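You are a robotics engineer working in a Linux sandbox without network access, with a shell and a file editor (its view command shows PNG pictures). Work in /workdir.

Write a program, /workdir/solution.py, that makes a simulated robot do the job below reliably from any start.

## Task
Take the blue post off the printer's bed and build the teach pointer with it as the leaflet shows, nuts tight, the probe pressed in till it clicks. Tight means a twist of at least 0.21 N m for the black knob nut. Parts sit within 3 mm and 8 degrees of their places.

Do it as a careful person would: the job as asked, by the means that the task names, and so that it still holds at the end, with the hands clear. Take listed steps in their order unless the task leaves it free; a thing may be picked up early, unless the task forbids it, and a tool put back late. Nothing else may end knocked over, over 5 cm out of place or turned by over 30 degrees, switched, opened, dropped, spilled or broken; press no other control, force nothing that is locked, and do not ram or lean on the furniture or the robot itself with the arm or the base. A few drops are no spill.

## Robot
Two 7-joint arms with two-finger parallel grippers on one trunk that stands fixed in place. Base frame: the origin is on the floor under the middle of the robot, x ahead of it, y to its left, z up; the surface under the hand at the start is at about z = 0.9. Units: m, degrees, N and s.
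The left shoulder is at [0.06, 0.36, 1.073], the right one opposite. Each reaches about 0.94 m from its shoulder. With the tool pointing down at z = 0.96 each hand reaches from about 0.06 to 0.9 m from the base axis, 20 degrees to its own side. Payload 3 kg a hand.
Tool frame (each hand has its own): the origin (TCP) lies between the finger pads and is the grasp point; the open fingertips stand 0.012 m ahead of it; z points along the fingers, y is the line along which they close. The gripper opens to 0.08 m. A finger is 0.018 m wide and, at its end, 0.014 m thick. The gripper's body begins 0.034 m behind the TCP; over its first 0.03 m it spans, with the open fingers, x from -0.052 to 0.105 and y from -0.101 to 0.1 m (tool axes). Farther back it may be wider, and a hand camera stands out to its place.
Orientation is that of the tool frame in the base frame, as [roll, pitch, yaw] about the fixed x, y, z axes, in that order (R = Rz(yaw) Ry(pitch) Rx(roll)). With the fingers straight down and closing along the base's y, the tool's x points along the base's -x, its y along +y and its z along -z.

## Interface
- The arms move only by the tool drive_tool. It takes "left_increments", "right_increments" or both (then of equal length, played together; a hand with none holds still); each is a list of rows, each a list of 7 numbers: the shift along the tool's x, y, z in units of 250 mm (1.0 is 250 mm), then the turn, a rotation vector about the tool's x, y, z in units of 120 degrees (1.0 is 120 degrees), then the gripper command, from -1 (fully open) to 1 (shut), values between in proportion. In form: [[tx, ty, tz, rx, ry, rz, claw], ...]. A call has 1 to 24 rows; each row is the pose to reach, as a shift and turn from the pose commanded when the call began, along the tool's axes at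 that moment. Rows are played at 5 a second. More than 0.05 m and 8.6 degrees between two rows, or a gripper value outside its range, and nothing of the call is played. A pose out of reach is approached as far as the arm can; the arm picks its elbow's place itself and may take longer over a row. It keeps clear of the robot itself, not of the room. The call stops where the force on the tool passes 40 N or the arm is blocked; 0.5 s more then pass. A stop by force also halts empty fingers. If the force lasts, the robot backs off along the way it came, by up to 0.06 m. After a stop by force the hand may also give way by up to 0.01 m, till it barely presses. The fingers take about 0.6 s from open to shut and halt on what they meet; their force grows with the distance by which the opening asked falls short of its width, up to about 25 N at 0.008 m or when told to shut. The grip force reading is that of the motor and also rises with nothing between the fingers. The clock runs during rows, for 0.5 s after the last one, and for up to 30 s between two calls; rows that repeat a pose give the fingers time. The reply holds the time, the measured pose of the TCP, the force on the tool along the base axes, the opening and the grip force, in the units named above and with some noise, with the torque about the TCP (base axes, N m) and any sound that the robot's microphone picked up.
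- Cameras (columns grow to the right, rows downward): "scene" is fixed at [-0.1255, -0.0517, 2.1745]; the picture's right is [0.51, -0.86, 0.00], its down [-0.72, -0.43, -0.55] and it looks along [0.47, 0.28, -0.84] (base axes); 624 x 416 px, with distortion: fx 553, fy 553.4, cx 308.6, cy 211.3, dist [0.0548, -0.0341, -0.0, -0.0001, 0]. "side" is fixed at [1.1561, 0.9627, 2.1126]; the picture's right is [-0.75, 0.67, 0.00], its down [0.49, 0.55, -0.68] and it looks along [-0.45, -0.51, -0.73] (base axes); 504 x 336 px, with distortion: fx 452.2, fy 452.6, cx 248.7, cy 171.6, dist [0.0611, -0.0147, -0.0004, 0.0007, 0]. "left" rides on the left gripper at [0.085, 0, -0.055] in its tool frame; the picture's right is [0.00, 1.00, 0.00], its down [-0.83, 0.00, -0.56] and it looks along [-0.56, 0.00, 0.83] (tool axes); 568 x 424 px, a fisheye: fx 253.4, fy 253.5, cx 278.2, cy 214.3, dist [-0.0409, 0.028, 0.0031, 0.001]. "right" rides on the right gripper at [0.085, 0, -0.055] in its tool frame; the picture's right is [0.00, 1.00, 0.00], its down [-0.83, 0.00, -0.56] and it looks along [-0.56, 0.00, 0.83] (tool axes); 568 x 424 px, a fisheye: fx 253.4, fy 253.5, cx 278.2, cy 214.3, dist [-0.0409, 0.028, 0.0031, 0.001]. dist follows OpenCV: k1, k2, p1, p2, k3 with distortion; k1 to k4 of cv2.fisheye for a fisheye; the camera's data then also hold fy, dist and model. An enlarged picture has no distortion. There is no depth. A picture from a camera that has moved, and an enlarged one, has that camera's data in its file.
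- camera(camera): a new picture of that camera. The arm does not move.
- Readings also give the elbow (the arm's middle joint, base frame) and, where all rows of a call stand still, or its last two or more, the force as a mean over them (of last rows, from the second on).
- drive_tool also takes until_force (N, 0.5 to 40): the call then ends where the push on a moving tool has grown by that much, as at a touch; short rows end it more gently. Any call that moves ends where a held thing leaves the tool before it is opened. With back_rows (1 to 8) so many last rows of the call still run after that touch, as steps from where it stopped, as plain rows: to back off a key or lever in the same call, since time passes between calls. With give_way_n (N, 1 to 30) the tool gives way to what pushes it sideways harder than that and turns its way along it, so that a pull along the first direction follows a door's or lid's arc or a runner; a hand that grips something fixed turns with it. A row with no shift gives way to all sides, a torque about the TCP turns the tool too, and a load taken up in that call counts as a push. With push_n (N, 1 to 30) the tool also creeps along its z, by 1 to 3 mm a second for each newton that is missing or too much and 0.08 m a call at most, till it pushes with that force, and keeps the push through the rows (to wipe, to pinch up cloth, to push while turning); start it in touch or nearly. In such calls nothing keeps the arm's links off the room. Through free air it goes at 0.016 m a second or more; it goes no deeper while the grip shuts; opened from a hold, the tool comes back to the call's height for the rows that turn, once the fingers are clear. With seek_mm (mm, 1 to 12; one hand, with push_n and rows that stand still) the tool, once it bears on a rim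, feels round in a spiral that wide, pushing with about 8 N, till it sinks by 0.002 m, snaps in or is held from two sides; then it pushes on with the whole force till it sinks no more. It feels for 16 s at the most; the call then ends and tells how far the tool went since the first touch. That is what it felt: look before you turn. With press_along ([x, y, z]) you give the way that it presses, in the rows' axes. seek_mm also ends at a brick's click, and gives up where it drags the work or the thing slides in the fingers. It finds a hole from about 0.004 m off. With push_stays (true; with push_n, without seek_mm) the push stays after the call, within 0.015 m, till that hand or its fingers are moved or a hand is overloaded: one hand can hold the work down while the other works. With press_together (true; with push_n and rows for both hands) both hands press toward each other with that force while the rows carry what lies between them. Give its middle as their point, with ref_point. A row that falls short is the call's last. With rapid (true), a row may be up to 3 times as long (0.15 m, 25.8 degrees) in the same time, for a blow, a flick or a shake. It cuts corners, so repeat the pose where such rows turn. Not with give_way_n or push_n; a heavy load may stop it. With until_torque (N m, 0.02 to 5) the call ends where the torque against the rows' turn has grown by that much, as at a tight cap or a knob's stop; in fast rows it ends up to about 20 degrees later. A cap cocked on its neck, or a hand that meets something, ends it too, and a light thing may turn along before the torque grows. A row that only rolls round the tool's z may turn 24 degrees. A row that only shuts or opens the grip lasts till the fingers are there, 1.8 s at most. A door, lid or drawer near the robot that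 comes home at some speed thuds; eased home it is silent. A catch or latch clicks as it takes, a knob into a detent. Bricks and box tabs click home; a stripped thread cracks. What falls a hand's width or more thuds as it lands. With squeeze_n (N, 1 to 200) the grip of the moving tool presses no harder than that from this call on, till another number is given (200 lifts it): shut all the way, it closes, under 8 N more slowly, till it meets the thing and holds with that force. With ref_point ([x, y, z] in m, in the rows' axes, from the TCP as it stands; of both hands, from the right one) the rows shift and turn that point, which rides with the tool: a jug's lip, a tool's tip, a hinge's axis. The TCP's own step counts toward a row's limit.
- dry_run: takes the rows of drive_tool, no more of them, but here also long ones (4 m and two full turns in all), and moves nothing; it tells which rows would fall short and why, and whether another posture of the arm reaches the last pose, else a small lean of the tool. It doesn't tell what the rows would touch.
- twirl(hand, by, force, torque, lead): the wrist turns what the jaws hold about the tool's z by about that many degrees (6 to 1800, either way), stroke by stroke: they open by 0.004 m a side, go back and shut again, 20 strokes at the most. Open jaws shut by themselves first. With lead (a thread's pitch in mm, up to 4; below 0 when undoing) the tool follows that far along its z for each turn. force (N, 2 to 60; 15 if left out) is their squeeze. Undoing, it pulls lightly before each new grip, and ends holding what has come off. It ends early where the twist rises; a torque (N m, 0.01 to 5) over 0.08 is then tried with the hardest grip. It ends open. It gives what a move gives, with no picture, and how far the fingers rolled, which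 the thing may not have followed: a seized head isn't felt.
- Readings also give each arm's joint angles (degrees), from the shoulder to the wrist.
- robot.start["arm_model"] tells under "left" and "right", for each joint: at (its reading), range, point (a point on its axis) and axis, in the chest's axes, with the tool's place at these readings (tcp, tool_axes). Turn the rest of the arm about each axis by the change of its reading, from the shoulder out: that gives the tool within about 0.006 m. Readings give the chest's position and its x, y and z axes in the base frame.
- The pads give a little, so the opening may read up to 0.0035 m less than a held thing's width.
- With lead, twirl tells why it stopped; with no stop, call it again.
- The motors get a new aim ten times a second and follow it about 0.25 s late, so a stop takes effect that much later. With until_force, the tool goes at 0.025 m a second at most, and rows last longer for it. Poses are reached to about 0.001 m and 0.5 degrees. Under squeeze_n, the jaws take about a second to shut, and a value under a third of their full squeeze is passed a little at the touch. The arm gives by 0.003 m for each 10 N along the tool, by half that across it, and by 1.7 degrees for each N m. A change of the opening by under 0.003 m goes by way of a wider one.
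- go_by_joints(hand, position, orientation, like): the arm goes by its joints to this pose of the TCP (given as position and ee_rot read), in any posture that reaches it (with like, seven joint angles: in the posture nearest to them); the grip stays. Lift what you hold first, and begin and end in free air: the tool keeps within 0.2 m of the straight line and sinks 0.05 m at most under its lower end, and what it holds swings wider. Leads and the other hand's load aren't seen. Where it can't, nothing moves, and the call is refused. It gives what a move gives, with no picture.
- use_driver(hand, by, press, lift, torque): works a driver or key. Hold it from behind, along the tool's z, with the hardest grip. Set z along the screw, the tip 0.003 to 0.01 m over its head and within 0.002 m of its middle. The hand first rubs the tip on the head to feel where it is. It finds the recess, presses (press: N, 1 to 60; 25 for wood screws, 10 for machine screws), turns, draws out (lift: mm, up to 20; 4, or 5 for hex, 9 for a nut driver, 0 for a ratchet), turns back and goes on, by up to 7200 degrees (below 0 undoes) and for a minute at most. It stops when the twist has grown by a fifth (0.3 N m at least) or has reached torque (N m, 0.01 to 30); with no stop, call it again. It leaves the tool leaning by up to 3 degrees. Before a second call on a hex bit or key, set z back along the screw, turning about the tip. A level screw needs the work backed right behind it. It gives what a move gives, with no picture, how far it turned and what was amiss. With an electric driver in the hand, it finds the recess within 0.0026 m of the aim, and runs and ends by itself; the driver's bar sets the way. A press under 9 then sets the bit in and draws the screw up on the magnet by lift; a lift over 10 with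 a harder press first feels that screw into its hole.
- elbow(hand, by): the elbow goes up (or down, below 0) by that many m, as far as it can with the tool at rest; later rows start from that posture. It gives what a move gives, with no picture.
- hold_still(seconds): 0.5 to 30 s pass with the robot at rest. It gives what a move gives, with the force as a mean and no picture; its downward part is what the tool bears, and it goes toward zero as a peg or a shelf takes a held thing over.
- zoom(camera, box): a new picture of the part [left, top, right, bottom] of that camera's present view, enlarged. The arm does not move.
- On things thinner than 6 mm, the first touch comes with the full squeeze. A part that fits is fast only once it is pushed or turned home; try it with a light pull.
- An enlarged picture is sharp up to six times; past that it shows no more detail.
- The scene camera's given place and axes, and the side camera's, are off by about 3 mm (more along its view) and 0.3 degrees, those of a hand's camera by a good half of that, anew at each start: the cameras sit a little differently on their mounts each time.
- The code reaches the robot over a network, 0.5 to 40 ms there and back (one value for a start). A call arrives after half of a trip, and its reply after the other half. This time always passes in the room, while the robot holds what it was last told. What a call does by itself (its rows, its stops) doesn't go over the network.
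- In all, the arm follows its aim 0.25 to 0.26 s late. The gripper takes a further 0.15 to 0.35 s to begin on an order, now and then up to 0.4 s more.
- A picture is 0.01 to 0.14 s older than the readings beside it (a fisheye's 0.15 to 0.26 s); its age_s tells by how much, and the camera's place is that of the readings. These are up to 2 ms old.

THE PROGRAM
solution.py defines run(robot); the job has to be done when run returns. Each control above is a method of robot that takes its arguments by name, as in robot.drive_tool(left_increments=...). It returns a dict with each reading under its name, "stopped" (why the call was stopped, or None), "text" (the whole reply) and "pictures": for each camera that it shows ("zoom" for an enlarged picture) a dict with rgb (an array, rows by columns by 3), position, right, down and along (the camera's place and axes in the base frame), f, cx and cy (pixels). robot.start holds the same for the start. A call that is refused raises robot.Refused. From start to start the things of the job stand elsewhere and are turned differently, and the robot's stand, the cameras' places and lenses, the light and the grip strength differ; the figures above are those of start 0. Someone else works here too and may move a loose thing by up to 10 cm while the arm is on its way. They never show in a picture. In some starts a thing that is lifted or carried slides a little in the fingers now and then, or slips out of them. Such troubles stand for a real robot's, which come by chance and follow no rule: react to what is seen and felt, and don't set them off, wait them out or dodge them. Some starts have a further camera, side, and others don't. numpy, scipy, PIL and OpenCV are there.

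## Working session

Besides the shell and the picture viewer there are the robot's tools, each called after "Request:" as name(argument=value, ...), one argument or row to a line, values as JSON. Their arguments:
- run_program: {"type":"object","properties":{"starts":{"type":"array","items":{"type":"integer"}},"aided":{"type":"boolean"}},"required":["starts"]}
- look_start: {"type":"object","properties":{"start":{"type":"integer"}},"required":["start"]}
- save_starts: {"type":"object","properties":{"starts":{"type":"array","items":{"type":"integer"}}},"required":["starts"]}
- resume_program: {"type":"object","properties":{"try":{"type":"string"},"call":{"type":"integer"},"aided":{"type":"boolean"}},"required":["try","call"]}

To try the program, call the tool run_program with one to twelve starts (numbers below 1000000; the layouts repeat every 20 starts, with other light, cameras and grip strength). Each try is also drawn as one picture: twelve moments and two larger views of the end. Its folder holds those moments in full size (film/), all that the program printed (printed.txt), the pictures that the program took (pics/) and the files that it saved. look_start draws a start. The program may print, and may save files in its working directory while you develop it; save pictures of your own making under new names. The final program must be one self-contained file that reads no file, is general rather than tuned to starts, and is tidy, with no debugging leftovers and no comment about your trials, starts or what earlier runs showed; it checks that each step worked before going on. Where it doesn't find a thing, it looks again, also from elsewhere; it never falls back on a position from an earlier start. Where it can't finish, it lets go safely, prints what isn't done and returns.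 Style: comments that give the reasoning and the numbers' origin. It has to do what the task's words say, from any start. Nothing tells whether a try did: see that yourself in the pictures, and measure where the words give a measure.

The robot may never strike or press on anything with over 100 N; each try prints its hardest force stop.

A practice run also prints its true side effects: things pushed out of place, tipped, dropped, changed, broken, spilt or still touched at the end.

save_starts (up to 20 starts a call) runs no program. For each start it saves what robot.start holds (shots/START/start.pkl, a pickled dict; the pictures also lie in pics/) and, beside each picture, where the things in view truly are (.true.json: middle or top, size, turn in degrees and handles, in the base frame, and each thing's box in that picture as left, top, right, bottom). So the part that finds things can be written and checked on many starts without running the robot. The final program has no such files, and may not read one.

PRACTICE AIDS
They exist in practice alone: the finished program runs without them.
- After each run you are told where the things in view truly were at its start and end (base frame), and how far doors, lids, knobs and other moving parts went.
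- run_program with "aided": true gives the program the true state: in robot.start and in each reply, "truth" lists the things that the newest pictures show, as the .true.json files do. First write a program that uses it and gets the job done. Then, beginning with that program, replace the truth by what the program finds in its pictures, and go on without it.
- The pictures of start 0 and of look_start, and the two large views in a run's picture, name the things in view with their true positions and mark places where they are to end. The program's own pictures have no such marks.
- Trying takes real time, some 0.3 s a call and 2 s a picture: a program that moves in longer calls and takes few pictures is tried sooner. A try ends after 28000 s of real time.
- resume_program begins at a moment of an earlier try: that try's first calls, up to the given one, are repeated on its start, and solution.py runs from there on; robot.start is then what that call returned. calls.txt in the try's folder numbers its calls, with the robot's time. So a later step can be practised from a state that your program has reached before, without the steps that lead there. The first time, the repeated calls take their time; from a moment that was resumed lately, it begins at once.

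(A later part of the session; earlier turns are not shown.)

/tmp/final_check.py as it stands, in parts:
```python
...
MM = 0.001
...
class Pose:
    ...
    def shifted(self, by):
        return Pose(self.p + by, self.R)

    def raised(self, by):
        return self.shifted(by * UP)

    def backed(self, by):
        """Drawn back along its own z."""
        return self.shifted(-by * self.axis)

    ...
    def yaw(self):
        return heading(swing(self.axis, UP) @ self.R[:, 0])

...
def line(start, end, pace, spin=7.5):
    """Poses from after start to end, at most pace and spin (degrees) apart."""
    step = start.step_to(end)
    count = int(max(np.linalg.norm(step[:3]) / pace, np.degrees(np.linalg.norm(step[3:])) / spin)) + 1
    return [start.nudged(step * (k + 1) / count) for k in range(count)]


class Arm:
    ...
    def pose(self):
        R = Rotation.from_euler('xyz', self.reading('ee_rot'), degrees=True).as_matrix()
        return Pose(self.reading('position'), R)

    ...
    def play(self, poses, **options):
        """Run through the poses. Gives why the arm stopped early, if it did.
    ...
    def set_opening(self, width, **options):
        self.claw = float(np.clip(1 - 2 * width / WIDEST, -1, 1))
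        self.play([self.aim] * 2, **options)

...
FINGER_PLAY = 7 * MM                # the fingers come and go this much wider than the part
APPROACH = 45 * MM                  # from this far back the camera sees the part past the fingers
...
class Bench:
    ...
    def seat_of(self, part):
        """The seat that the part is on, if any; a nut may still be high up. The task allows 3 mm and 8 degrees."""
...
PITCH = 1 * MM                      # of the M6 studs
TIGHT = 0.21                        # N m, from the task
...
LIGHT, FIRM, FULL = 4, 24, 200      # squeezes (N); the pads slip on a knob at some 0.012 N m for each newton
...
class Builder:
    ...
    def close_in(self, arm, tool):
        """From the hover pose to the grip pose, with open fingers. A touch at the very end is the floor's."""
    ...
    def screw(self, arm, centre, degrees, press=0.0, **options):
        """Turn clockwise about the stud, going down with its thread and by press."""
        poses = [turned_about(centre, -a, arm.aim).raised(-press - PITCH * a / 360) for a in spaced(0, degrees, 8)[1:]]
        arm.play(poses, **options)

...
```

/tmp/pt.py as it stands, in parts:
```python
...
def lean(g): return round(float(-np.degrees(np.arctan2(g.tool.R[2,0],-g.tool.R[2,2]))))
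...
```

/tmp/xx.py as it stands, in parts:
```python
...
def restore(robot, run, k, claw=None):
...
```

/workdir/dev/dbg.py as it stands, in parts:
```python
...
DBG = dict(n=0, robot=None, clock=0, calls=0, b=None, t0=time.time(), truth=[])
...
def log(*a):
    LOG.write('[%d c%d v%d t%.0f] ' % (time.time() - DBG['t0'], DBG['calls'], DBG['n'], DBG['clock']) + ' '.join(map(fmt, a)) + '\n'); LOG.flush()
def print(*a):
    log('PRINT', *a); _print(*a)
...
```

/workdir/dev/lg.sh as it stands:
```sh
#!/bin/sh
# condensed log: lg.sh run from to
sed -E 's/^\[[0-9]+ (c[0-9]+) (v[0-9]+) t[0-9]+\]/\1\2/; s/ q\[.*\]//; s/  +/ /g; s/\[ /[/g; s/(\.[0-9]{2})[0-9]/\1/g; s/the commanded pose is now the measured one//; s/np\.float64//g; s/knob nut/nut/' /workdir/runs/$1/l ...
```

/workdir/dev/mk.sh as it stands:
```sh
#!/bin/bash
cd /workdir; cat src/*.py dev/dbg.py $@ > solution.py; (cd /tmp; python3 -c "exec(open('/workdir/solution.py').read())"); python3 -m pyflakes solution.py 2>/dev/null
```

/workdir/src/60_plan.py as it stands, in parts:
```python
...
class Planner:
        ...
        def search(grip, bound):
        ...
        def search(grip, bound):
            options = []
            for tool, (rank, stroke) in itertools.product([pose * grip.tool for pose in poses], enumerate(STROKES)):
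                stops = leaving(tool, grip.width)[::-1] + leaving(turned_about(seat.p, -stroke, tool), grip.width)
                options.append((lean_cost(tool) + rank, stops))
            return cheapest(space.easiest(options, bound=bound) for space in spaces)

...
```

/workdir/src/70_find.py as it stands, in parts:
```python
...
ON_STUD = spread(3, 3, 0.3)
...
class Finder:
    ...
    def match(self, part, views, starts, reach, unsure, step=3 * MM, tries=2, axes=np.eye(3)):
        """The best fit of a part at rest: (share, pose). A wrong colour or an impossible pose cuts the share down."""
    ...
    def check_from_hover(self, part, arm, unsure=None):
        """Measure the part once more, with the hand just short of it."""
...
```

```bash
cd /workdir && sh dev/lg.sh 043_start121 1 50; grep -n -B4 -A6 "did not get to" runs/043_start121/log.txt | cut -c1-200
```

```text
c6v1 bench [0.57 0.72 0.76 0.55] (-11.7 -0.2 -4.0 y-1.1 t0.0) (348.8 -21.4 904.0 y-0.3 t0.0) (-9.7 323.1 -4.0 y1.2 t0.0) (350.1 5.0 -4.0 y-0.2 t0.0)
c13v4 calibrated left 0.66 (349.9 -20.0 904.0 y-0.2 t0.0) (89.2 1.3 -56.5 y90.1 t34.3)
c23v7 calibrated right 0.68 (349.9 -20.4 904.0 y-0.0 t0.0) (84.4 -2.8 -54.3 y90.1 t34.5)
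c40v15 tray 0.43 0.56 (-10.0 -0.0 -4.0 y-0.0 t0.0)
c40v15 stock yoke 0.62 (35.0 160.3 9.4 y-0.2 t0.2)
c40v15 stock pin adapter 0.62 (-50.6 190.8 0.0 y19.7 t0.0)
c40v15 stock cap 0.62 (-55.5 111.0 0.0 y-0.0 t0.0)
c40v15 stock guard 0.77 (-73.7 -140.1 0.0 y0.0 t0.0)
c40v15 stock collar 0.49 (54.1 -123.4 0.0 y-0.1 t0.0)
c40v15 stock probe 0.69 (30.3 -204.6 0.0 y-0.0 t0.0)
c40v15 stock nut 0.74 (67.7 -324.6 -4.0 y0.0 t0.0)
c40v15 stock nut 0.59 (-96.1 -231.2 0.0 y-0.0 t0.0)
c46v17 measured collar 0.57 (53.7 -123.8 -0.7 y-0.1 t0.6)
c51v18 respun -19.00
c51v18 bed (350.8 8.5 -4.0 y0.0 t0.0) 0.73 (368.3 29.0 84.3 y-19.0 t0.0)
c54v19 respun -19.00
c54v19 bed (350.8 8.2 -4.0 y0.2 t0.0) 0.73 (368.1 29.0 84.5 y-19.0 t0.0)
c54v19 pick blue post False r c6.5 (361 29 202) yaw-3 lean68
c64v20 hover blue post 0.77 (367.6 28.7 84.5 y-18.0 t0.8) [-0.59 -0.59 -0.06]
c71v21 in hand blue post 0.71 (365.1 28.8 98.8 y-17.5 t0.4) [-0.92 -0.29 -0.05 -0.08 -0.84 0.22]
c71v21 put blue post False r c2.9 (-32 -197 118) yaw135 lean67
c71v21 PRINT Trouble: the right hand is hemmed in at [0.71 0.01 1.12]
c71v21 put blue post False r c3.2 (-12 -168 118) yaw135 lean67
c71v21 PRINT Trouble: the right hand is hemmed in at [0.71 0.01 1.12]
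c71v21 put blue post False r c3.7 (-34 -199 118) yaw105 lean67
c71v21 PRINT Trouble: the right hand is hemmed in at [0.71 0.01 1.12]
c71v21 put blue post False r c3.8 (-14 -169 118) yaw105 lean67
c71v21 PRINT Trouble: the right hand is hemmed in at [0.71 0.01 1.12]
c82v22 respun -19.00
c82v22 bed (350.5 7.9 -4.0 y-0.1 t0.0) 0.74 (367.2 28.1 84.3 y-19.0 t0.0)
c85v23 respun -18.00
c85v23 bed (350.7 7.6 -4.0 y0.2 t0.0) 0.70 (367.2 28.1 84.3 y-18.0 t0.0)
c85v23 pick blue post False l c6.9 (363 27 161) yaw13 lean57
c94v24 hover blue post 0.74 (366.9 28.4 83.6 y-17.5 t0.9) [-0.3 0.13 -0.83]
c101v25 in hand blue post 0.67 (367.5 29.0 97.5 y-18.7 t1.5) [0.46 0.94 0.1 0.47 -0.39 -1.28]
c101v25 put blue post False l c3.9 (-36 -191 77) yaw-74 lean56
c109v26 in hand blue post 0.49 (-31.0 -213.2 15.8 y-105.0 t14.6) [17.26 9. -9.49 6.33 -13.08 0.03]
c112v27 in hand blue post 0.55 (-36.8 -191.8 23.5 y-104.8 t0.9) [-2.76 -2.21 -1.4 -0.8 0.39 0.36]
c114v27 set down True [0.19 -0.06 7.52]
c116v27 pick pin adapter True r c1.2 (-51 191 16) yaw140 lean-0
c130v28 hover pin adapter 0.74 (-50.0 190.1 0.0 y20.1 t0.0) [0.67 -0.65 0. ]
c137v29 in hand pin adapter 0.70 (-50.5 190.0 13.3 y19.9 t0.2) [-0.46 0.11 -0.25 0.15 0.12 -0.07]
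c137v29 put pin adapter True r c0.6 (0 0 43) yaw120 lean-0
c142v30 in hand pin adapter 0.79 (-0.4 0.1 41.3 y0.2 t0.6) [-0.2 0.23 0.16 0.59 0.36 -0.13]
c142v30 seat 0.65 (349.7 -20.3 904.0 y0.2 t0.0)
c144v30 lowered pin adapter -0.29 [-0.4 0.8 0.5]
c148v31 seated pin adapter 0.87 (-0.0 0.4 25.4 y0.2 t0.1)
c157v33 measured blue post 0.65 (-40.9 -171.8 0.1 y-98.5 t0.5)
c157v33 pick blue post True l c0.3 (-40 -172 118) yaw-99 lean-0
c165v34 hover blue post 0.64 (-40.0 -171.6 0.0 y-98.2 t0.0) [0.31 0.4 0. ]
112-[1211 c382 v49 t739] PRINT A nut is tightened to 0.28 N m.
113-[1226 c390 v51 t755] stand 0.517 (-0.9 2.5 0.0 y0.2 t0.0)
114-[1230 c393 v52 t758] seated knob nut 0.887 (-0.2 58.6 78.0 y-24.3 t0.1)
115-[1238 c393 v52 t758] pick knob nut True l c3.4 (-96 -228 23) yaw105 lean-33 q[64, 12, 8, 135, 2, 0, -186]
116:[1252 c399 v52 t780] PRINT Trouble: the left arm did not get to [ 0.25 -0.22  0.96]: None
117-[1267 c408 v54 t795] stand 0.623 (0.5 0.6 0.0 y-0.1 t0.0)
118-[1272 c411 v55 t802] seated knob nut 0.759 (0.3 58.4 78.2 y-24.7 t0.2)
119-[1282 c411 v55 t802] pick knob nut True l c3.3 (-95 -234 26) yaw45 lean-33 q[65, 18, 0, 115, 46, 45, 77]
120-[1294 c415 v56 t820] hover knob nut 0.865 (-94.8 -234.7 0.0 y-0.0 t0.0) [ 0.55 -0.28  0.  ]
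121-[1302 c422 v57 t829] in hand knob nut 0.761 (-95.0 -234.8 18.5 y0.0 t0.1) [-0.62 -0.12  1.82 -0.09  0.11  0.04]
122-[1303 c422 v57 t829] put knob nut True l c1.4 (-0 -59 102) yaw-45 lean-33 q[54, 19, 0, 98, 5, 95, 8]
```

```bash
cd /workdir && ls runs/043_start128/film/ && sed -n 384,447p runs/043_start128/calls.txt | tr '\n' ';' && cat dev/show.py && python dev/show.py 043_start128 53o 54o 55o 56o 57o 58o
```

```text
00_0s.png
01_38s.png
02_99s.png
03_149s.png
04_215s.png
05_297s.png
06_411s.png
07_567s.png
08_776s.png
09_908s.png
10_1066s.png
11_1239s.png
384 718.7 s zoom;385 724.9 s go_by_joints;386 725.9 s hold_still;387 725.9 s zoom;388 727.2 s drive_tool;389 729.8 s drive_tool;390 731.3 s drive_tool;391 733.4 s drive_tool;392 736.6 s drive_tool;393 738.1 s drive_tool;394 740.0 s drive_tool;395 742.2 s drive_tool;396 745.3 s drive_tool;397 746.9 s drive_tool;398 748.8 s drive_tool;399 751.4 s drive_tool;400 754.5 s drive_tool;401 756.3 s drive_tool;402 758.2 s drive_tool;403 760.8 s drive_tool;404 764.0 s drive_tool;405 765.5 s drive_tool;406 767.4 s drive_tool;407 769.4 s drive_tool;408 772.5 s drive_tool;409 774.1 s drive_tool;410 776.0 s drive_tool;411 778.7 s drive_tool;412 781.8 s drive_tool;413 783.1 s drive_tool;414 785.1 s drive_tool;415 787.7 s drive_tool;416 790.9 s drive_tool;417 792.6 s drive_tool;418 794.5 s drive_tool;419 797.2 s drive_tool;420 800.3 s drive_tool;421 802.1 s drive_tool;422 804.0 s drive_tool;423 806.8 s drive_tool;424 810.0 s drive_tool;425 811.7 s drive_tool;426 813.7 s drive_tool;427 817.1 s drive_tool;428 820.2 s drive_tool;429 821.8 s drive_tool;430 823.7 s drive_tool;431 826.6 s drive_tool;432 829.9 s drive_tool;433 831.1 s drive_tool;434 833.0 s drive_tool;435 836.1 s drive_tool;436 837.7 s drive_tool;437 840.0 s drive_tool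;438 841.8 s drive_tool;439 843.7 s go_by_joints;440 845.5 s go_by_joints;441 846.5 s hold_still;442 846.5 s zoom;443 850.0 s go_by_joints;444 853.2 s go_by_joints;445 854.2 s hold_still;446 854.2 s zoom;447 858.7 s go_by_joints;exec(open('/workdir/dev/off.py').read())
run=sys.argv[1]; ims=[]
for k in sys.argv[2:]:
    v,C,B=state(run,int(k.rstrip('o')))
    th=([(v.load.solid,v.tool*v.held)] if v.load else [])+[(p.solid,p.pose) for p in B.parts if p.pose]
    im=small(ov(v,th if k.endswith('o') else []),420).copy(); cv2.putText(im,k,(4,16),0,.6,(255,255,0),2); ims.append(im)
save(ims,cols=min(3,len(ims)))
```

View /tmp/m.png

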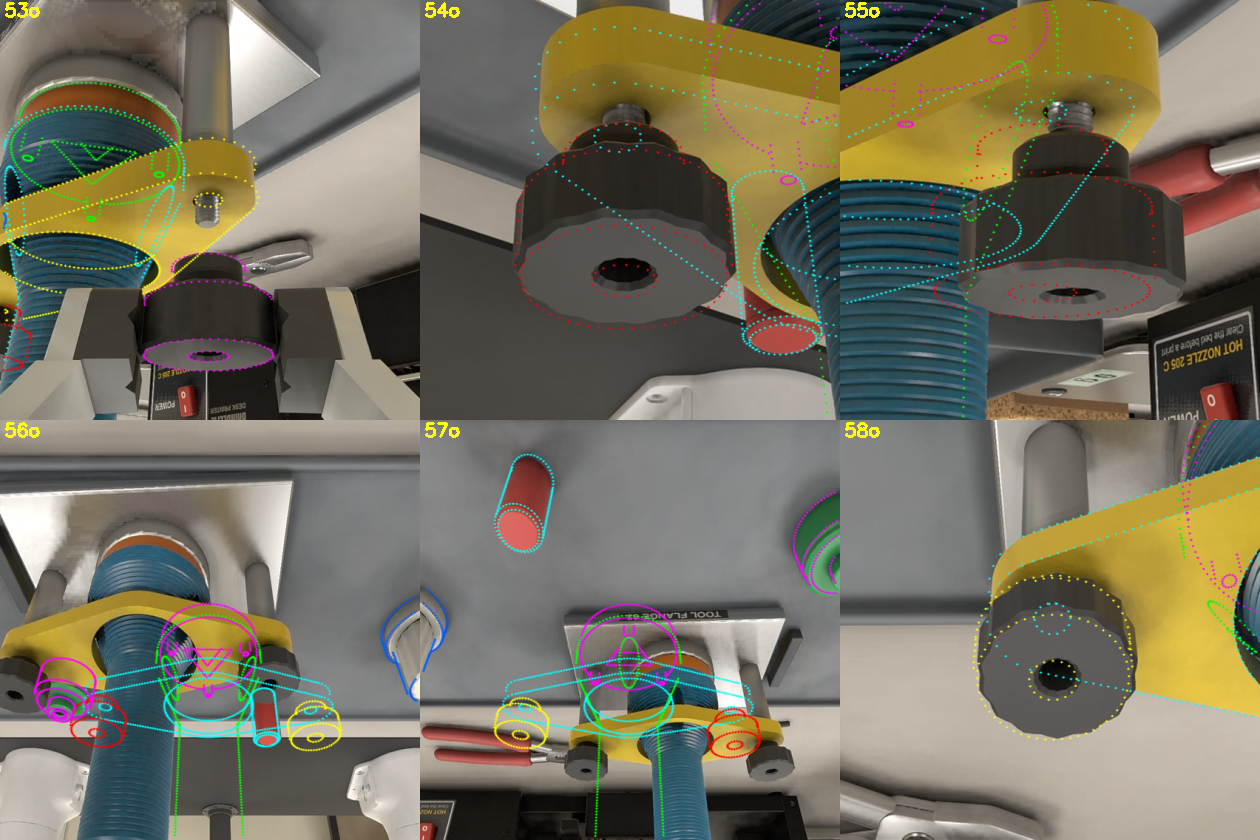

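```bash
cd /workdir && python -c "
import cv2,numpy as np
ims=[cv2.imread('runs/043_start128/film/'+f) for f in ['07_567s.png','08_776s.png','09_908s.png','00_0s.png']]
print(ims[0].shape)
h,w=ims[0].shape[:2]
ims=[cv2.resize(i[int(h*.35):,int(w*.15):int(w*.8)],None,fx=1.5,fy=1.5,interpolation=cv2.INTER_CUBIC) for i in ims]
cv2.imwrite('/tmp/m.png',np.vstack([np.hstack(ims[:2]),np.hstack(ims[2:])]))
"; grep -n "strokes\|hover knob\|stand \|nut turned\|lowered knob\|seated knob" runs/043_start128/log.txt | cut -c1-150 | head -20
```

```text
(400, 640, 3)
56:[621 c196 v40 t345] hover knob nut 0.793 (57.5 -293.2 -4.0 y-0.0 t0.0) [-0.17 -0.2   0.  ]
61:[646 c210 v42 t362] lowered knob nut 6.070 [ 0.  -0.9  0.1]
62:[653 c211 v42 t365] nut turned [-2.   1.4  2.9] None
64:[664 c217 v43 t371] seated knob nut 0.748 (-0.7 -58.2 83.9 y-55.0 t0.1)
65:[667 c217 v43 t371] strokes r c1.6 (4 -61 98) yaw150 lean33 q[23, 23, 0, 91, 26, 87, -133]
66:[676 c222 v44 t382] hover knob nut 0.700 (-0.1 -58.2 83.8 y-55.0 t0.0) [-0.29  0.47  0.05]
94:[1048 c330 v46 t613] stand 0.648 (1.7 -0.6 0.0 y-1.4 t0.0)
95:[1052 c333 v47 t616] seated knob nut 0.822 (-1.8 -58.2 77.9 y-56.6 t0.0)
97:[1082 c341 v48 t640] hover knob nut 0.782 (112.9 -236.7 -4.0 y0.0 t0.0) [-1.14  0.45  0.  ]
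103:[1145 c363 v51 t686] hover knob nut 0.744 (-34.9 188.4 0.0 y-134.9 t0.0) [1.54 2.62 0.  ]
108:[1171 c377 v53 t709] lowered knob nut 5.569 [ 3.1 -1.5 -0.8]
109:[1178 c378 v53 t712] nut turned [-7.7  1.4  7.7] None
111:[1187 c384 v54 t719] seated knob nut 0.744 (4.0 59.0 82.7 y-161.3 t0.4)
112:[1195 c384 v54 t719] strokes l c1.7 (-0 62 98) yaw-62 lean33 q[28, -7, -1, 140, 44, 27, -72]
113:[1202 c387 v55 t726] hover knob nut 0.515 (5.9 58.9 83.3 y-161.3 t0.0) [4.07 0.32 0.02]
128:[1389 c446 v57 t854] stand 0.137 (18.9 18.1 0.0 y11.0 t0.0)
129:[1391 c446 v57 t854] stand 0.460 (38.2 31.0 0.0 y2.1 t0.0)
130:[1396 c449 v58 t860] seated knob nut 0.786 (2.0 -58.1 77.8 y-53.1 t0.2)
133:[1470 c482 v70 t915] strokes l c1.7 (-5 61 98) yaw-43 lean33 q[27, -6, -1, 141, 36, 16, -50]
134:[1485 c489 v71 t934] hover knob nut 0.490 (-1.9 56.3 80.3 y59.6 t2.6) [ 0.76 -0.74  0.03]
```

View /tmp/m.png

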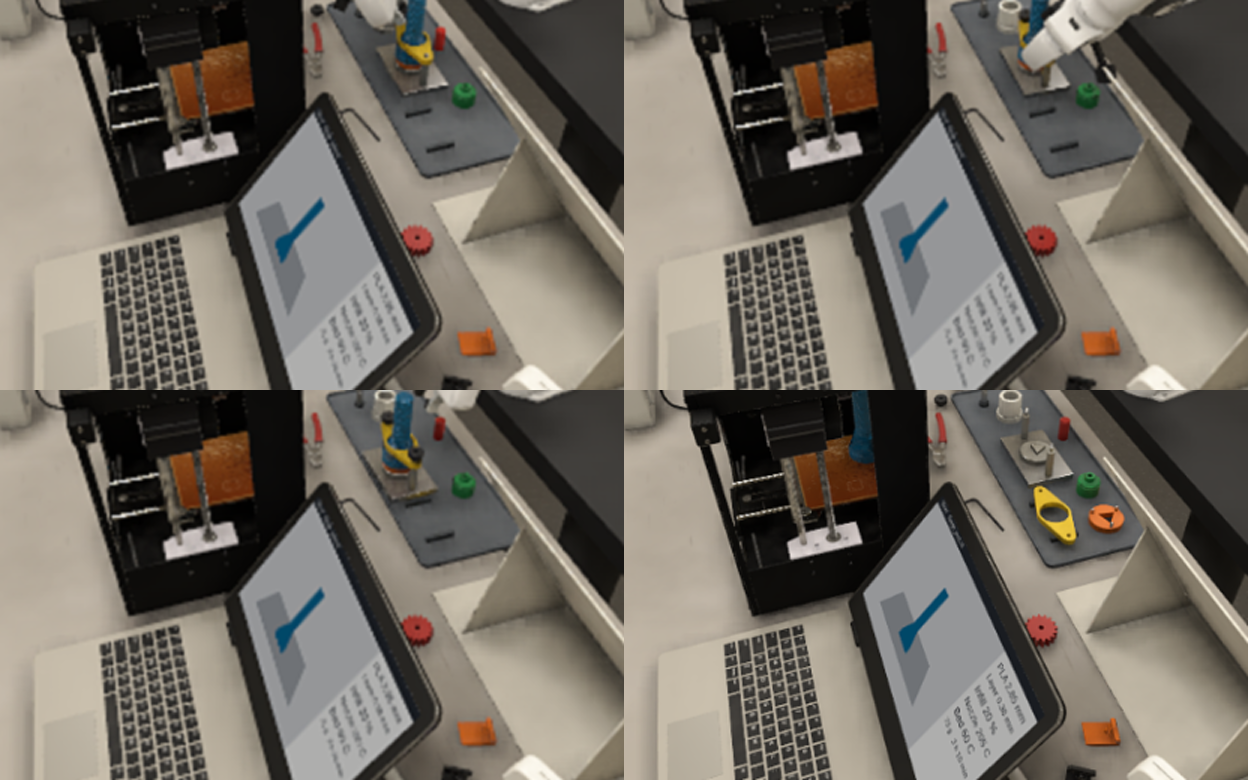

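```bash
cd /workdir && for d in runs/043_* runs/040_*; do echo "== $d"; python - "$d" <<'E'
import sys,re
L=open(sys.argv[1]+'/log.txt').read().split('\n')
out=[];side=''
for i,l in enumerate(L):
    m=re.search(r'calibrated (\w)\w+ (\S+) \(.*?\) \((.*)\)',l)
    if m: out.append('%s[%s]'%(m[1],m[3].replace(' y',' ').replace(' t',' ')))
print(' '.join(out))
cur=''
for i,l in enumerate(L):
    t=l.split('] ',1)[-1]
    m=re.match(r'put knob nut True (\w) .*yaw(\S+) lean(\S+)',t)
    if m:
        ih=re.search(r'\[([^\]]*)\]$',L[i-1].split('] ',1)[-1]); 
        cur='  %s lean%s ih[%s]'%(m[1],m[3],' '.join(ih[1].split()[:3]) if ih else '')
    if t.startswith('lowered knob'): cur+=' low'+re.sub(r' +',' ',t[17:]).replace('[ ','[')
    if t.startswith('nut turned'): cur+=' turn'+re.sub(r' +',' ',t[11:].split(']')[0]).replace('[ ','[')+']'
    if t.startswith('strokes'): cur+=' | '+t[8]; F=[]; st=True
    if t.startswith('hover knob') and '|' in cur[-4:]: cur+=' hov'+t[14:19]+'['+' '.join(t.split('[')[-1].strip(']').split()[:2])+']'
    if t.startswith('stroke False'):
        f=[float(x) for x in t.split('[')[2].split(']')[0].split()]; F.append((f[0]**2+f[1]**2)**.5)
    if 'tightened' in t: print(cur,'F %.1f/%.1f'%(sum(F)/max(len(F),1),max(F or [0]))); cur='  '
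E
done 2>&1 | cut -c1-230
```

```text
== runs/043_start120
l[87.6 2.4 -53.8 90.2 34.5] r[85.7 0.1 -58.2 90.1 34.5]
  r lean20 ih[-0.34 0.65 -0.22] low5.987 [-0.6 0.7 0.4] turn[4.2 5.5 3. ] | r hov 0.70[0.34 -0.77] F 1.8/4.9
  r lean20 ih[-0.23 -0.07 0.07] low6.157 [-0.2 -0.5 0. ] turn[-3.7 -5.1 5.8] | r hov 0.84[0.29 -1.3] F 3.8/5.9
== runs/043_start121
l[89.2 1.3 -56.5 90.1 34.3] r[84.4 -2.8 -54.3 90.1 34.5]
  l lean19 ih[-1.24 -1.78 -0.6] low5.772 [-0.4 0.8 0.6] turn[-0.3 0.4 4.7] low5.940 [0.3 -0.2 0.3] turn[-3. 2.3 3.1] | r hov 0.86[0.68 0.89] F 2.7/4.3
  l lean-33 ih[-0.62 -0.12 1.82] low9.770 [2. 1.8 -0.5] turn[3.1 -0.1 -0.9] | l hov 0.86[0.25 0.04] F 4.3/7.0
== runs/043_start122
l[89.5 0.3 -56.7 90.2 34.4] r[84.7 -0.3 -53.3 90.2 34.4]
  l lean19 ih[-2.05 -1.12 -0.9] low6.592 [-0.7 0.2 0.2] turn[5.8 1.7 1.4] | l hov 0.51[-2.19 1.98] F 2.3/6.0
  l lean-34 ih[-0.26 0.09 2.01] low6.972 [0.8 0.3 -0.5] turn[2.5 -2.1 3.6] | l hov 0.75[-0.03 0.75] F 2.7/4.5
== runs/043_start127
l[85.5 1.5 -53.9 90.6 34.6] r[85.8 1.0 -57.2 90.0 34.3]
  r lean20 ih[-3.03 -1.2 -0.42] low7.345 [0.2 0. -0.7] turn[1.1 -0.3 4.1] | l hov 0.92[-0.56 -0.35] F 2.1/4.9
  r lean-33 ih[0.13 -0.92 1.77] low6.109 [0. 0.3 0.1] turn[-0.7 1.2 0.3] | r hov 0.87[-0.02 0.2] F 3.0/5.5
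== runs/043_start128
l[84.4 0.9 -53.2 90.3 34.4] r[87.4 0.3 -54.2 90.1 34.5]
  r lean20 ih[0.16 0.14 0.2] low6.070 [0. -0.9 0.1] turn[-2. 1.4 2.9] | r hov 0.70[-0.29 0.47] F 2.2/4.8
  l lean20 ih[3.12 0.76 -0.2] low5.569 [3.1 -1.5 -0.8] turn[-7.7 1.4 7.7] | l hov 0.51[4.07 0.32] F 5.2/10.7
   | l hov 0.49[0.76 -0.74] F 5.5/6.6
== runs/043_start131
l[88.3 -1.1 -54.9 90.2 34.4] r[85.7 -0.8 -56.2 89.8 34.3]
  l lean19 ih[-2.62 -1.79 -0.03] low6.131 [-0.5 -0.5 1.1] turn[-0.5 -0.7 5.9] low6.138 [-0.3 -0.4 0.3] turn[1.5 -1.8 5. ] low5.748 [0. 0.4 0.6] turn[-4.6 0.2 3.1] | r hov 0.84[0.5 0.77] F 3.8/6.0
  r lean20 ih[-0.24 0.08 0.04] low6.427 [-0.7 -1. 0.7] turn[-4.1 0.7 4.8] | l hov 0.86[-0.78 0.82] F 2.1/5.3
== runs/043_start132
l[85.7 -0.7 -54.8 90.3 34.4] r[85.4 -0.7 -53.9 89.6 34.3]
  r lean-35 ih[-0.12 0.49 1.61] low7.173 [1.5 3.3 -1.2] turn[-4.3 3.3 0.2] | r hov 0.90[-0.15 -0.04] F 3.8/6.5
  l lean-47 ih[-1.57 0.2 1.21] low7.191 [-0.2 0. 0.8] turn[1.3 -0.3 4.6] | l hov 0.85[-0.62 0.66] F 2.8/4.8
== runs/043_start135
l[85.9 1.5 -54.0 90.2 34.5] r[88.1 0.8 -56.3 90.0 34.6]
  r lean20 ih[0.24 0. 0.07] low6.282 [-0.7 -3.3 0.2] turn[-6.1 -3.7 3.3] | r hov 0.70[1.41 -0.97] F 1.7/4.4
  l lean19 ih[3.16 -1.08 -0.36] low5.804 [-0.3 0.2 -0.6] turn[-1.5 -2.3 2.6] | r hov 0.86[1.15 0.4] F 3.3/6.6
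== runs/043_start136
l[85.7 2.3 -56.1 90.3 34.6] r[84.4 -0.4 -54.6 90.1 34.4]
== runs/043_start137
l[86.3 -0.2 -57.4 89.9 34.1] r[84.4 0.0 -54.1 89.7 34.3]
  l lean19 ih[-0.41 3.33 -0.4] low6.197 [0. 0.2 0.7] turn[-0.4 1.4 3.8] | r hov 0.89[0.04 0.34] F 3.1/5.8
  r lean20 ih[-0.32 -0.07 0.03] low6.289 [-0.5 -1.5 0. ] turn[-2.8 6.2 1. ] | l hov 0.82[-1.2 0.93] F 2.9/6.6
== runs/043_start138
l[87.3 0.6 -53.3 90.2 34.2] r[85.7 1.0 -55.1 89.8 34.6]
  r lean20 ih[-0.74 -0.15 -0.13] low5.464 [-3.7 -0.1 0.9] turn[8.3 2.2 1.9] | r hov 0.69[-1.66 -3.3] F 2.4/5.7
  l lean20 ih[-3.05 -0.59 -0.27] low6.063 [0.5 -1.3 0.6] turn[-0.1 -1.1 4. ] | l hov 0.49[0.96 -0.] F 4.5/8.5
== runs/043_start139
l[85.6 0.1 -58.0 90.1 34.3] r[88.0 -0.0 -55.9 90.2 34.5]
  r lean20 ih[0.11 0.24 -0.04] low6.127 [-1.2 -0.7 -1.4] turn[-2.1 2.4 3.2] | r hov 0.72[0.61 -0.55] F 1.9/5.5
  l lean33 ih[3.07 0.05 0.57] low5.884 [0.8 -0.4 0.4] turn[-5.6 -1.2 3. ] | l hov 0.60[0. 0.05] F 2.2/5.5
== runs/040_start100
l[85.8 2.8 -53.5 90.4 34.4] r[83.1 2.9 -52.4 90.0 34.2]
  r lean20 ih[-0.18 0.14 -0.09] low6.215 [0.1 0.1 -0.6] turn[-0.3 3.4 3.2] | r hov 0.72[0.83 -0.36] F 1.6/5.0
  r lean-33 ih[0.5 -0.03 3.31] low7.521 [-0.3 0.2 0. ] turn[-2.2 -2.3 3.2] | r hov 0.87[0.5 0.18] F 3.1/5.6
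== runs/040_start101
l[86.8 0.1 -56.1 90.4 34.4] r[86.1 -0.2 -55.6 90.1 34.4]
  l lean20 ih[0.32 -0.49 0.15] low6.116 [1.9 -2.3 0.4] turn[-1. -2.5 3.7] | r hov 0.84[0.46 -0.93] F 3.8/5.8
  l lean-34 ih[0.22 -0.19 2.02] low7.833 [0.3 -0.5 0. ] turn[1.3 2. 1.6] | l hov 0.83[0.02 0.45] F 4.7/7.0
== runs/040_start102
l[89.2 0.2 -55.3 90.2 34.7] r[86.8 -0.3 -55.8 90.0 34.4]
== runs/040_start103
l[86.2 2.8 -51.7 90.5 34.4] r[86.1 0.8 -53.9 90.1 34.4]
  r lean19 ih[3.08 0.76 -0.15] low5.901 [-0.2 0.2 -0.4] turn[0.6 0.4 2.6] low6.041 [-0.4 0.3 -0.3] turn[-0.3 2. 3. ] | l hov 0.83[-1.07 -1.41] F 2.9/5.0
  r lean-47 ih[-1.77 -0.51 1.32] low7.469 [0.5 -0.7 0.3] turn[-2.6 -1. 1.1] | r hov 0.84[0.36 -0.46] F 3.7/6.0
== runs/040_start104
l[88.7 1.8 -56.7 90.3 34.4] r[85.6 -0.3 -51.7 90.0 34.5]
  l lean20 ih[-0.08 -0.05 0.21] low6.326 [-0.1 -0.3 -0.4] turn[-1.9 -2. 3. ] | l hov 0.52[-0.85 0.61] F 3.0/7.4
  r lean20 ih[-3.23 0.34 -0.26] low5.686 [0.2 0.1 -0.3] turn[6.9 3.7 1.6] | r hov 0.68[1.16 -2.42] F 2.4/4.3
== runs/040_start105
l[85.8 0.4 -54.3 90.2 34.4] r[85.6 0.4 -56.6 89.7 34.6]
  l lean20 ih[-0.17 -0.3 0.14] low6.213 [1. 0.2 0.8] turn[-1.7 0.1 2.9] | l hov 0.39[-0.42 0.06] F 2.0/5.8
  r lean20 ih[0.03 0.38 -0.2] low6.461 [-0.2 0.1 1.1] turn[3.5 3.4 1.7] | r hov 0.71[0.67 -0.64] F 2.2/5.6
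== runs/040_start106
l[88.5 1.4 -56.4 90.5 34.6] r[86.1 0.0 -55.6 90.2 34.3]
  l lean20 ih[0.07 0.07 -0.13] low6.098 [-0.1 0.2 -1. ] turn[-1.2 1.4 3.3] | l hov 0.51[-0.73 0.5] F 2.6/7.5
  r lean20 ih[1.83 0.07 0.37] low5.739 [-0.2 0.4 0.1] turn[-0.5 0.4 2.1] low5.914 [0.4 0.3 1.1] turn[4.3 2.9 2. ] | r hov 0.68[-1.69 -0.52] F 2.9/4.5
== runs/040_start109
l[86.1 0.2 -55.2 90.1 34.4] r[87.3 0.1 -51.5 90.1 34.3]
  l lean20 ih[0.4 -0.23 0.09] low8.389 [-1. 1.3 0.7] turn[-0.5 0.2 0.7] | r hov 0.91[-1.36 -0.35] F 3.3/5.5
  l lean-35 ih[0.15 1.19 1.12] low6.135 [0.5 -0.4 -0.6] turn[2. -1.7 2.5] | l hov 0.81[0.18 0.9] F 4.8/6.9
== runs/040_start110
l[87.4 -1.9 -55.5 90.5 34.3] r[88.2 2.3 -56.1 90.1 34.6]
  r lean20 ih[0.07 0.39 -0.02] low6.146 [0.9 0.8 0.3] turn[-3.2 -1.2 2.9] | l hov 0.85[-0.11 0.33] F 2.3/5.5
  l lean19 ih[-2.69 1.82 -0.22] low5.680 [1.5 -0.1 -0.6] turn[-5.6 -4. 4. ] | r hov 0.86[-0.15 0.57] F 2.7/4.9
== runs/040_start113
l[84.7 1.3 -55.5 90.5 34.3] r[88.2 0.4 -56.4 89.9 34.4]
  l lean20 ih[-1.84 2.56 -0.32] low5.649 [1.3 0.2 0.2] turn[-7.9 1.6 3.1] | l hov 0.48[1.34 0.33] F 6.1/12.9
   | l hov 0.62[0.51 -1.42] F 4.2/5.6
  r lean20 ih[-0.07 -0.16 0.07] low6.313 [-0.2 0.1 0. ] turn[-2.2 2.4 1.9] | r hov 0.69[0.68 -0.42] F 2.2/6.5
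== runs/040_start114
l[85.2 0.7 -52.4 90.5 34.5] r[88.0 0.1 -53.9 90.0 34.5]
  r lean20 ih[-0.49 0.31 0.02] low6.148 [0.4 0.4 0. ] turn[1.8 3.2 1.4] | r hov 0.74[-0.55 0.07] F 1.6/4.5
  l lean24 ih[-1.1 -0.41 1.15] low7.232 [1.1 -0.1 0.9] turn[-0.9 0.5 5. ] | l hov 0.45[-0.89 0.79] F 2.4/6.4
== runs/040_start119
l[85.7 1.0 -57.5 90.2 34.6] r[85.0 -0.1 -53.9 90.1 34.3]
```

```bash
cd /workdir && cat dev/res.py; ls dev; grep -rn "give_way" old/*/*.py dev/*.py 2>/dev/null | cut -c1-170 | head
```

```text
# ---- resuming: rebuild the program's knowledge from an earlier try's pickles
def restore(robot, run, k, claw=None):
    import glob
    n = int(run.split('start')[1]) % 20
    now, spy = robot.start, Spy(robot)
    spy.start = pickle.load(open(f'/workdir/shots/{n}/start.pkl', 'rb'))
    b = Builder(spy); B = b.bench
    ds = [pickle.load(open(f'/workdir/runs/{run}/v{i:03d}.pkl', 'rb')) for i in range(1, k + 1)]
    d = ds[-1]
    B.tray, B.stand, B.leaflet, B.bed = [p and Pose(*p) for p in d['bench']]
    for p, x in zip(B.parts, d['parts']):
        p.pose = x and Pose(*x); p.doubtful = not x
    for a in b.crew.arms:
        a.reply = now; a.aim = a.pose
        own = [x for x in ds if x['side'] == a.side]
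        a.mount = Pose(*own[-1]['mount'])
        a.claw = 1 - 2 * a.opening / WIDEST
        if a.side == d['side']:
            b.crew.working = Way(0, a, [(a.aim, a.opening)], a.joints); arm = a
            if d['load'] is not None:
                a.load, a.held, a.width, a.claw = B.parts[d['load']], Pose(*d['held']), a.opening + MM, 1.0
    return b, arm
def truth(name):
    return [(np.round((np.array(t['centre']) - DBG['b'].stand.p) * 1000), t['yaw'], t['tilt']) for t in DBG['truth'] if name in t['name']]
def guarded(f):
    def run(robot):
        try: f(robot)
        except Exception:
            import traceback; log(traceback.format_exc()); _print(traceback.format_exc()[-900:])
    return run
cmp.py
dbg.py
dv.py
ed.py
exp.py
fall_test.py
final.py
lg.sh
lib0.py
lib1.py
m2.py
m3.py
m4.py
m_stand.py
mk.sh
mont.py
off.py
plan_test.py
res.py
show.py
```

```bash
cd /workdir && cat > /tmp/x.py <<'E'
@guarded
def run(robot):
    b, arm = restore(robot, '043_start128', 55)
    B = b.bench; B.built = B.parts[:4]; nut = B.parts[4]
    def tr(tag):
        arm.robot.camera(camera='left')
        T = [t for t in DBG['truth'] if 'nut' in t['name'] or 'blue' in t['name']]
        log(tag, 'F', arm.force, 'op %.1f' % (arm.opening / MM), 'tcp', arm.pose, 'err', (arm.pose.p - arm.aim.p) / MM, [(t['name'][:5], np.round((np.array(t['centre']) - B.stand.p) * 1000, 1).tolist(), round(t['yaw']), round(t['tilt'], 1)) for t in T])
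    seat = B.seat_of(nut)
    tool = arm.pose.backed(-APPROACH)
    arm.width = 28 * MM
    b.finder.check_from_hover(nut, arm, ON_STUD)
    tr('hover')
    tool = tool.shifted(nut.pose.p - seat.p)
    b.close_in(arm, tool)
    tr('in')
    for k in range(12):
        arm.set_opening(0, squeeze_n=4)
        tr('shut')
        b.screw(arm, nut.pose.p, 100, until_torque=TIGHT)
        tr('turned')
        sunk = PITCH * 100 / 360
        nut.pose, tool = nut.pose.raised(-sunk), tool.raised(-sunk)
        arm.set_opening(arm.width + FINGER_PLAY, squeeze_n=FULL)
        arm.play(line(arm.aim, tool, 20 * MM, 18) + [tool], rapid=True)
        tr('back')
E
cat dev/res.py /tmp/x.py > /tmp/xx.py; sh dev/mk.sh /tmp/xx.py
```

```text
(no output)
```

Request:
resume_program(
  try="043_start128",
  call=387,
  aided=true,
)

```text
start 128: the program ran to its end; ended at 846 s after 91 calls; force stops 0; side effects: none; picture: runs/044_start128/film.png
truly, at the start (base frame, m): blue printed part middle [0.866, 0.01, 1.058], turned -162.0 degrees; pin adapter middle [0.5, 0.22, 0.915], turned -70.0 degrees; clamp yoke middle [0.585, 0.19, 0.919], turned -90.0 degrees; grip collar middle [0.544, -0.121, 0.93], turned 100.0 degrees; nose cap middle [0.495, 0.14, 0.923], turned -90.0 degrees; tip guard middle [0.47, -0.019, 0.927], turned -60.0 degrees; black knob nut middle [0.665, -0.208, 0.909], turned -180.0 degrees; black knob nut middle [0.608, -0.263, 0.909], turned -13.0 degrees; steel probe middle [0.58, -0.175, 0.93], turned -90.0 degrees; stop key middle [0.804, -0.243, 1.061], slid to -0.0 (shut 0.0, open 0.003); print key middle [0.804, -0.207, 1.061], slid to -0.0 (shut 0.0, open 0.003); feed key middle [0.804, -0.243, 1.03], slid to -0.0 (shut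 0.0, open 0.003); heat key middle [0.804, -0.207, 1.03], slid to -0.0 (shut 0.0, open 0.003); home key middle [0.804, -0.243, 0.999], slid to -0.0 (shut 0.0, open 0.003); bed key middle [0.804, -0.207, 0.999], slid to -0.0 (shut 0.0, open 0.003); head cable chain middle [0.91, 0.109, 1.22], slid to 0.0 (shut 0.0, open 0.055)
truly, at the end (base frame, m): blue printed part middle [0.555, 0.031, 1.011], turned 148.0 degrees; pin adapter middle [0.556, 0.031, 0.941], turned -92.0 degrees; clamp yoke middle [0.555, 0.03, 0.977], turned 88.0 degrees; grip collar middle [0.545, -0.121, 0.93], turned 100.0 degrees; nose cap middle [0.496, 0.14, 0.923], turned -90.0 degrees; tip guard middle [0.471, -0.019, 0.927], turned -61.0 degrees; black knob nut middle [0.557, 0.089, 0.994], turned -83.0 degrees; black knob nut middle [0.553, -0.027, 0.992], turned -30.0 degrees; steel probe middle [0.581, -0.175, 0.93], turned -90.0 degrees; flange stand middle [0.555, 0.031, 0.946], turned -92.0 degrees; pointer kit tray middle [0.541, 0.03, 0.907], turned -90.0 degrees; hex key middle [0.7, 0.14, 0.902], turned -78.0 degrees; pliers middle [0.723, -0.09, 0.908], turned 82.0 degrees; printed test cube middle [0.735, 0.31, 0.91], turned 21.0 degrees; print bed middle [0.895, 0.035, 0.98], slid to 0.17 (shut 0.0, open 0.17); printed gear middle [0.7, 0.4, 0.908], turned -90.0 degrees
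truly, parts that move: stop key slides from 0 (shut) to 3 (open) mm: -0 at the start, -0 to -0 on the way, -0 at the end; print key slides from 0 (shut) to 3 (open) mm: -0 at the start, -0 to -0 on the way, -0 at the end; feed key slides from 0 (shut) to 3 (open) mm: -0 at the start, -0 to -0 on the way, -0 at the end; heat key slides from 0 (shut) to 3 (open) mm: -0 at the start, -0 to -0 on the way, -0 at the end; home key slides from 0 (shut) to 3 (open) mm: -0 at the start, -0 to -0 on the way, -0 at the end; bed key slides from 0 (shut) to 3 (open) mm: -0 at the start, -0 to -0 on the way, -0 at the end; head cable chain slides from 0 (shut) to 55 (open) mm: 0 at the start, 0 to 0 on the way, 0 at the end; printer gantry slides from 0 (shut) to 168 (open) mm: 0.1 at the start, 0.1 to 0.1 on the way, 0.1 at the end
```

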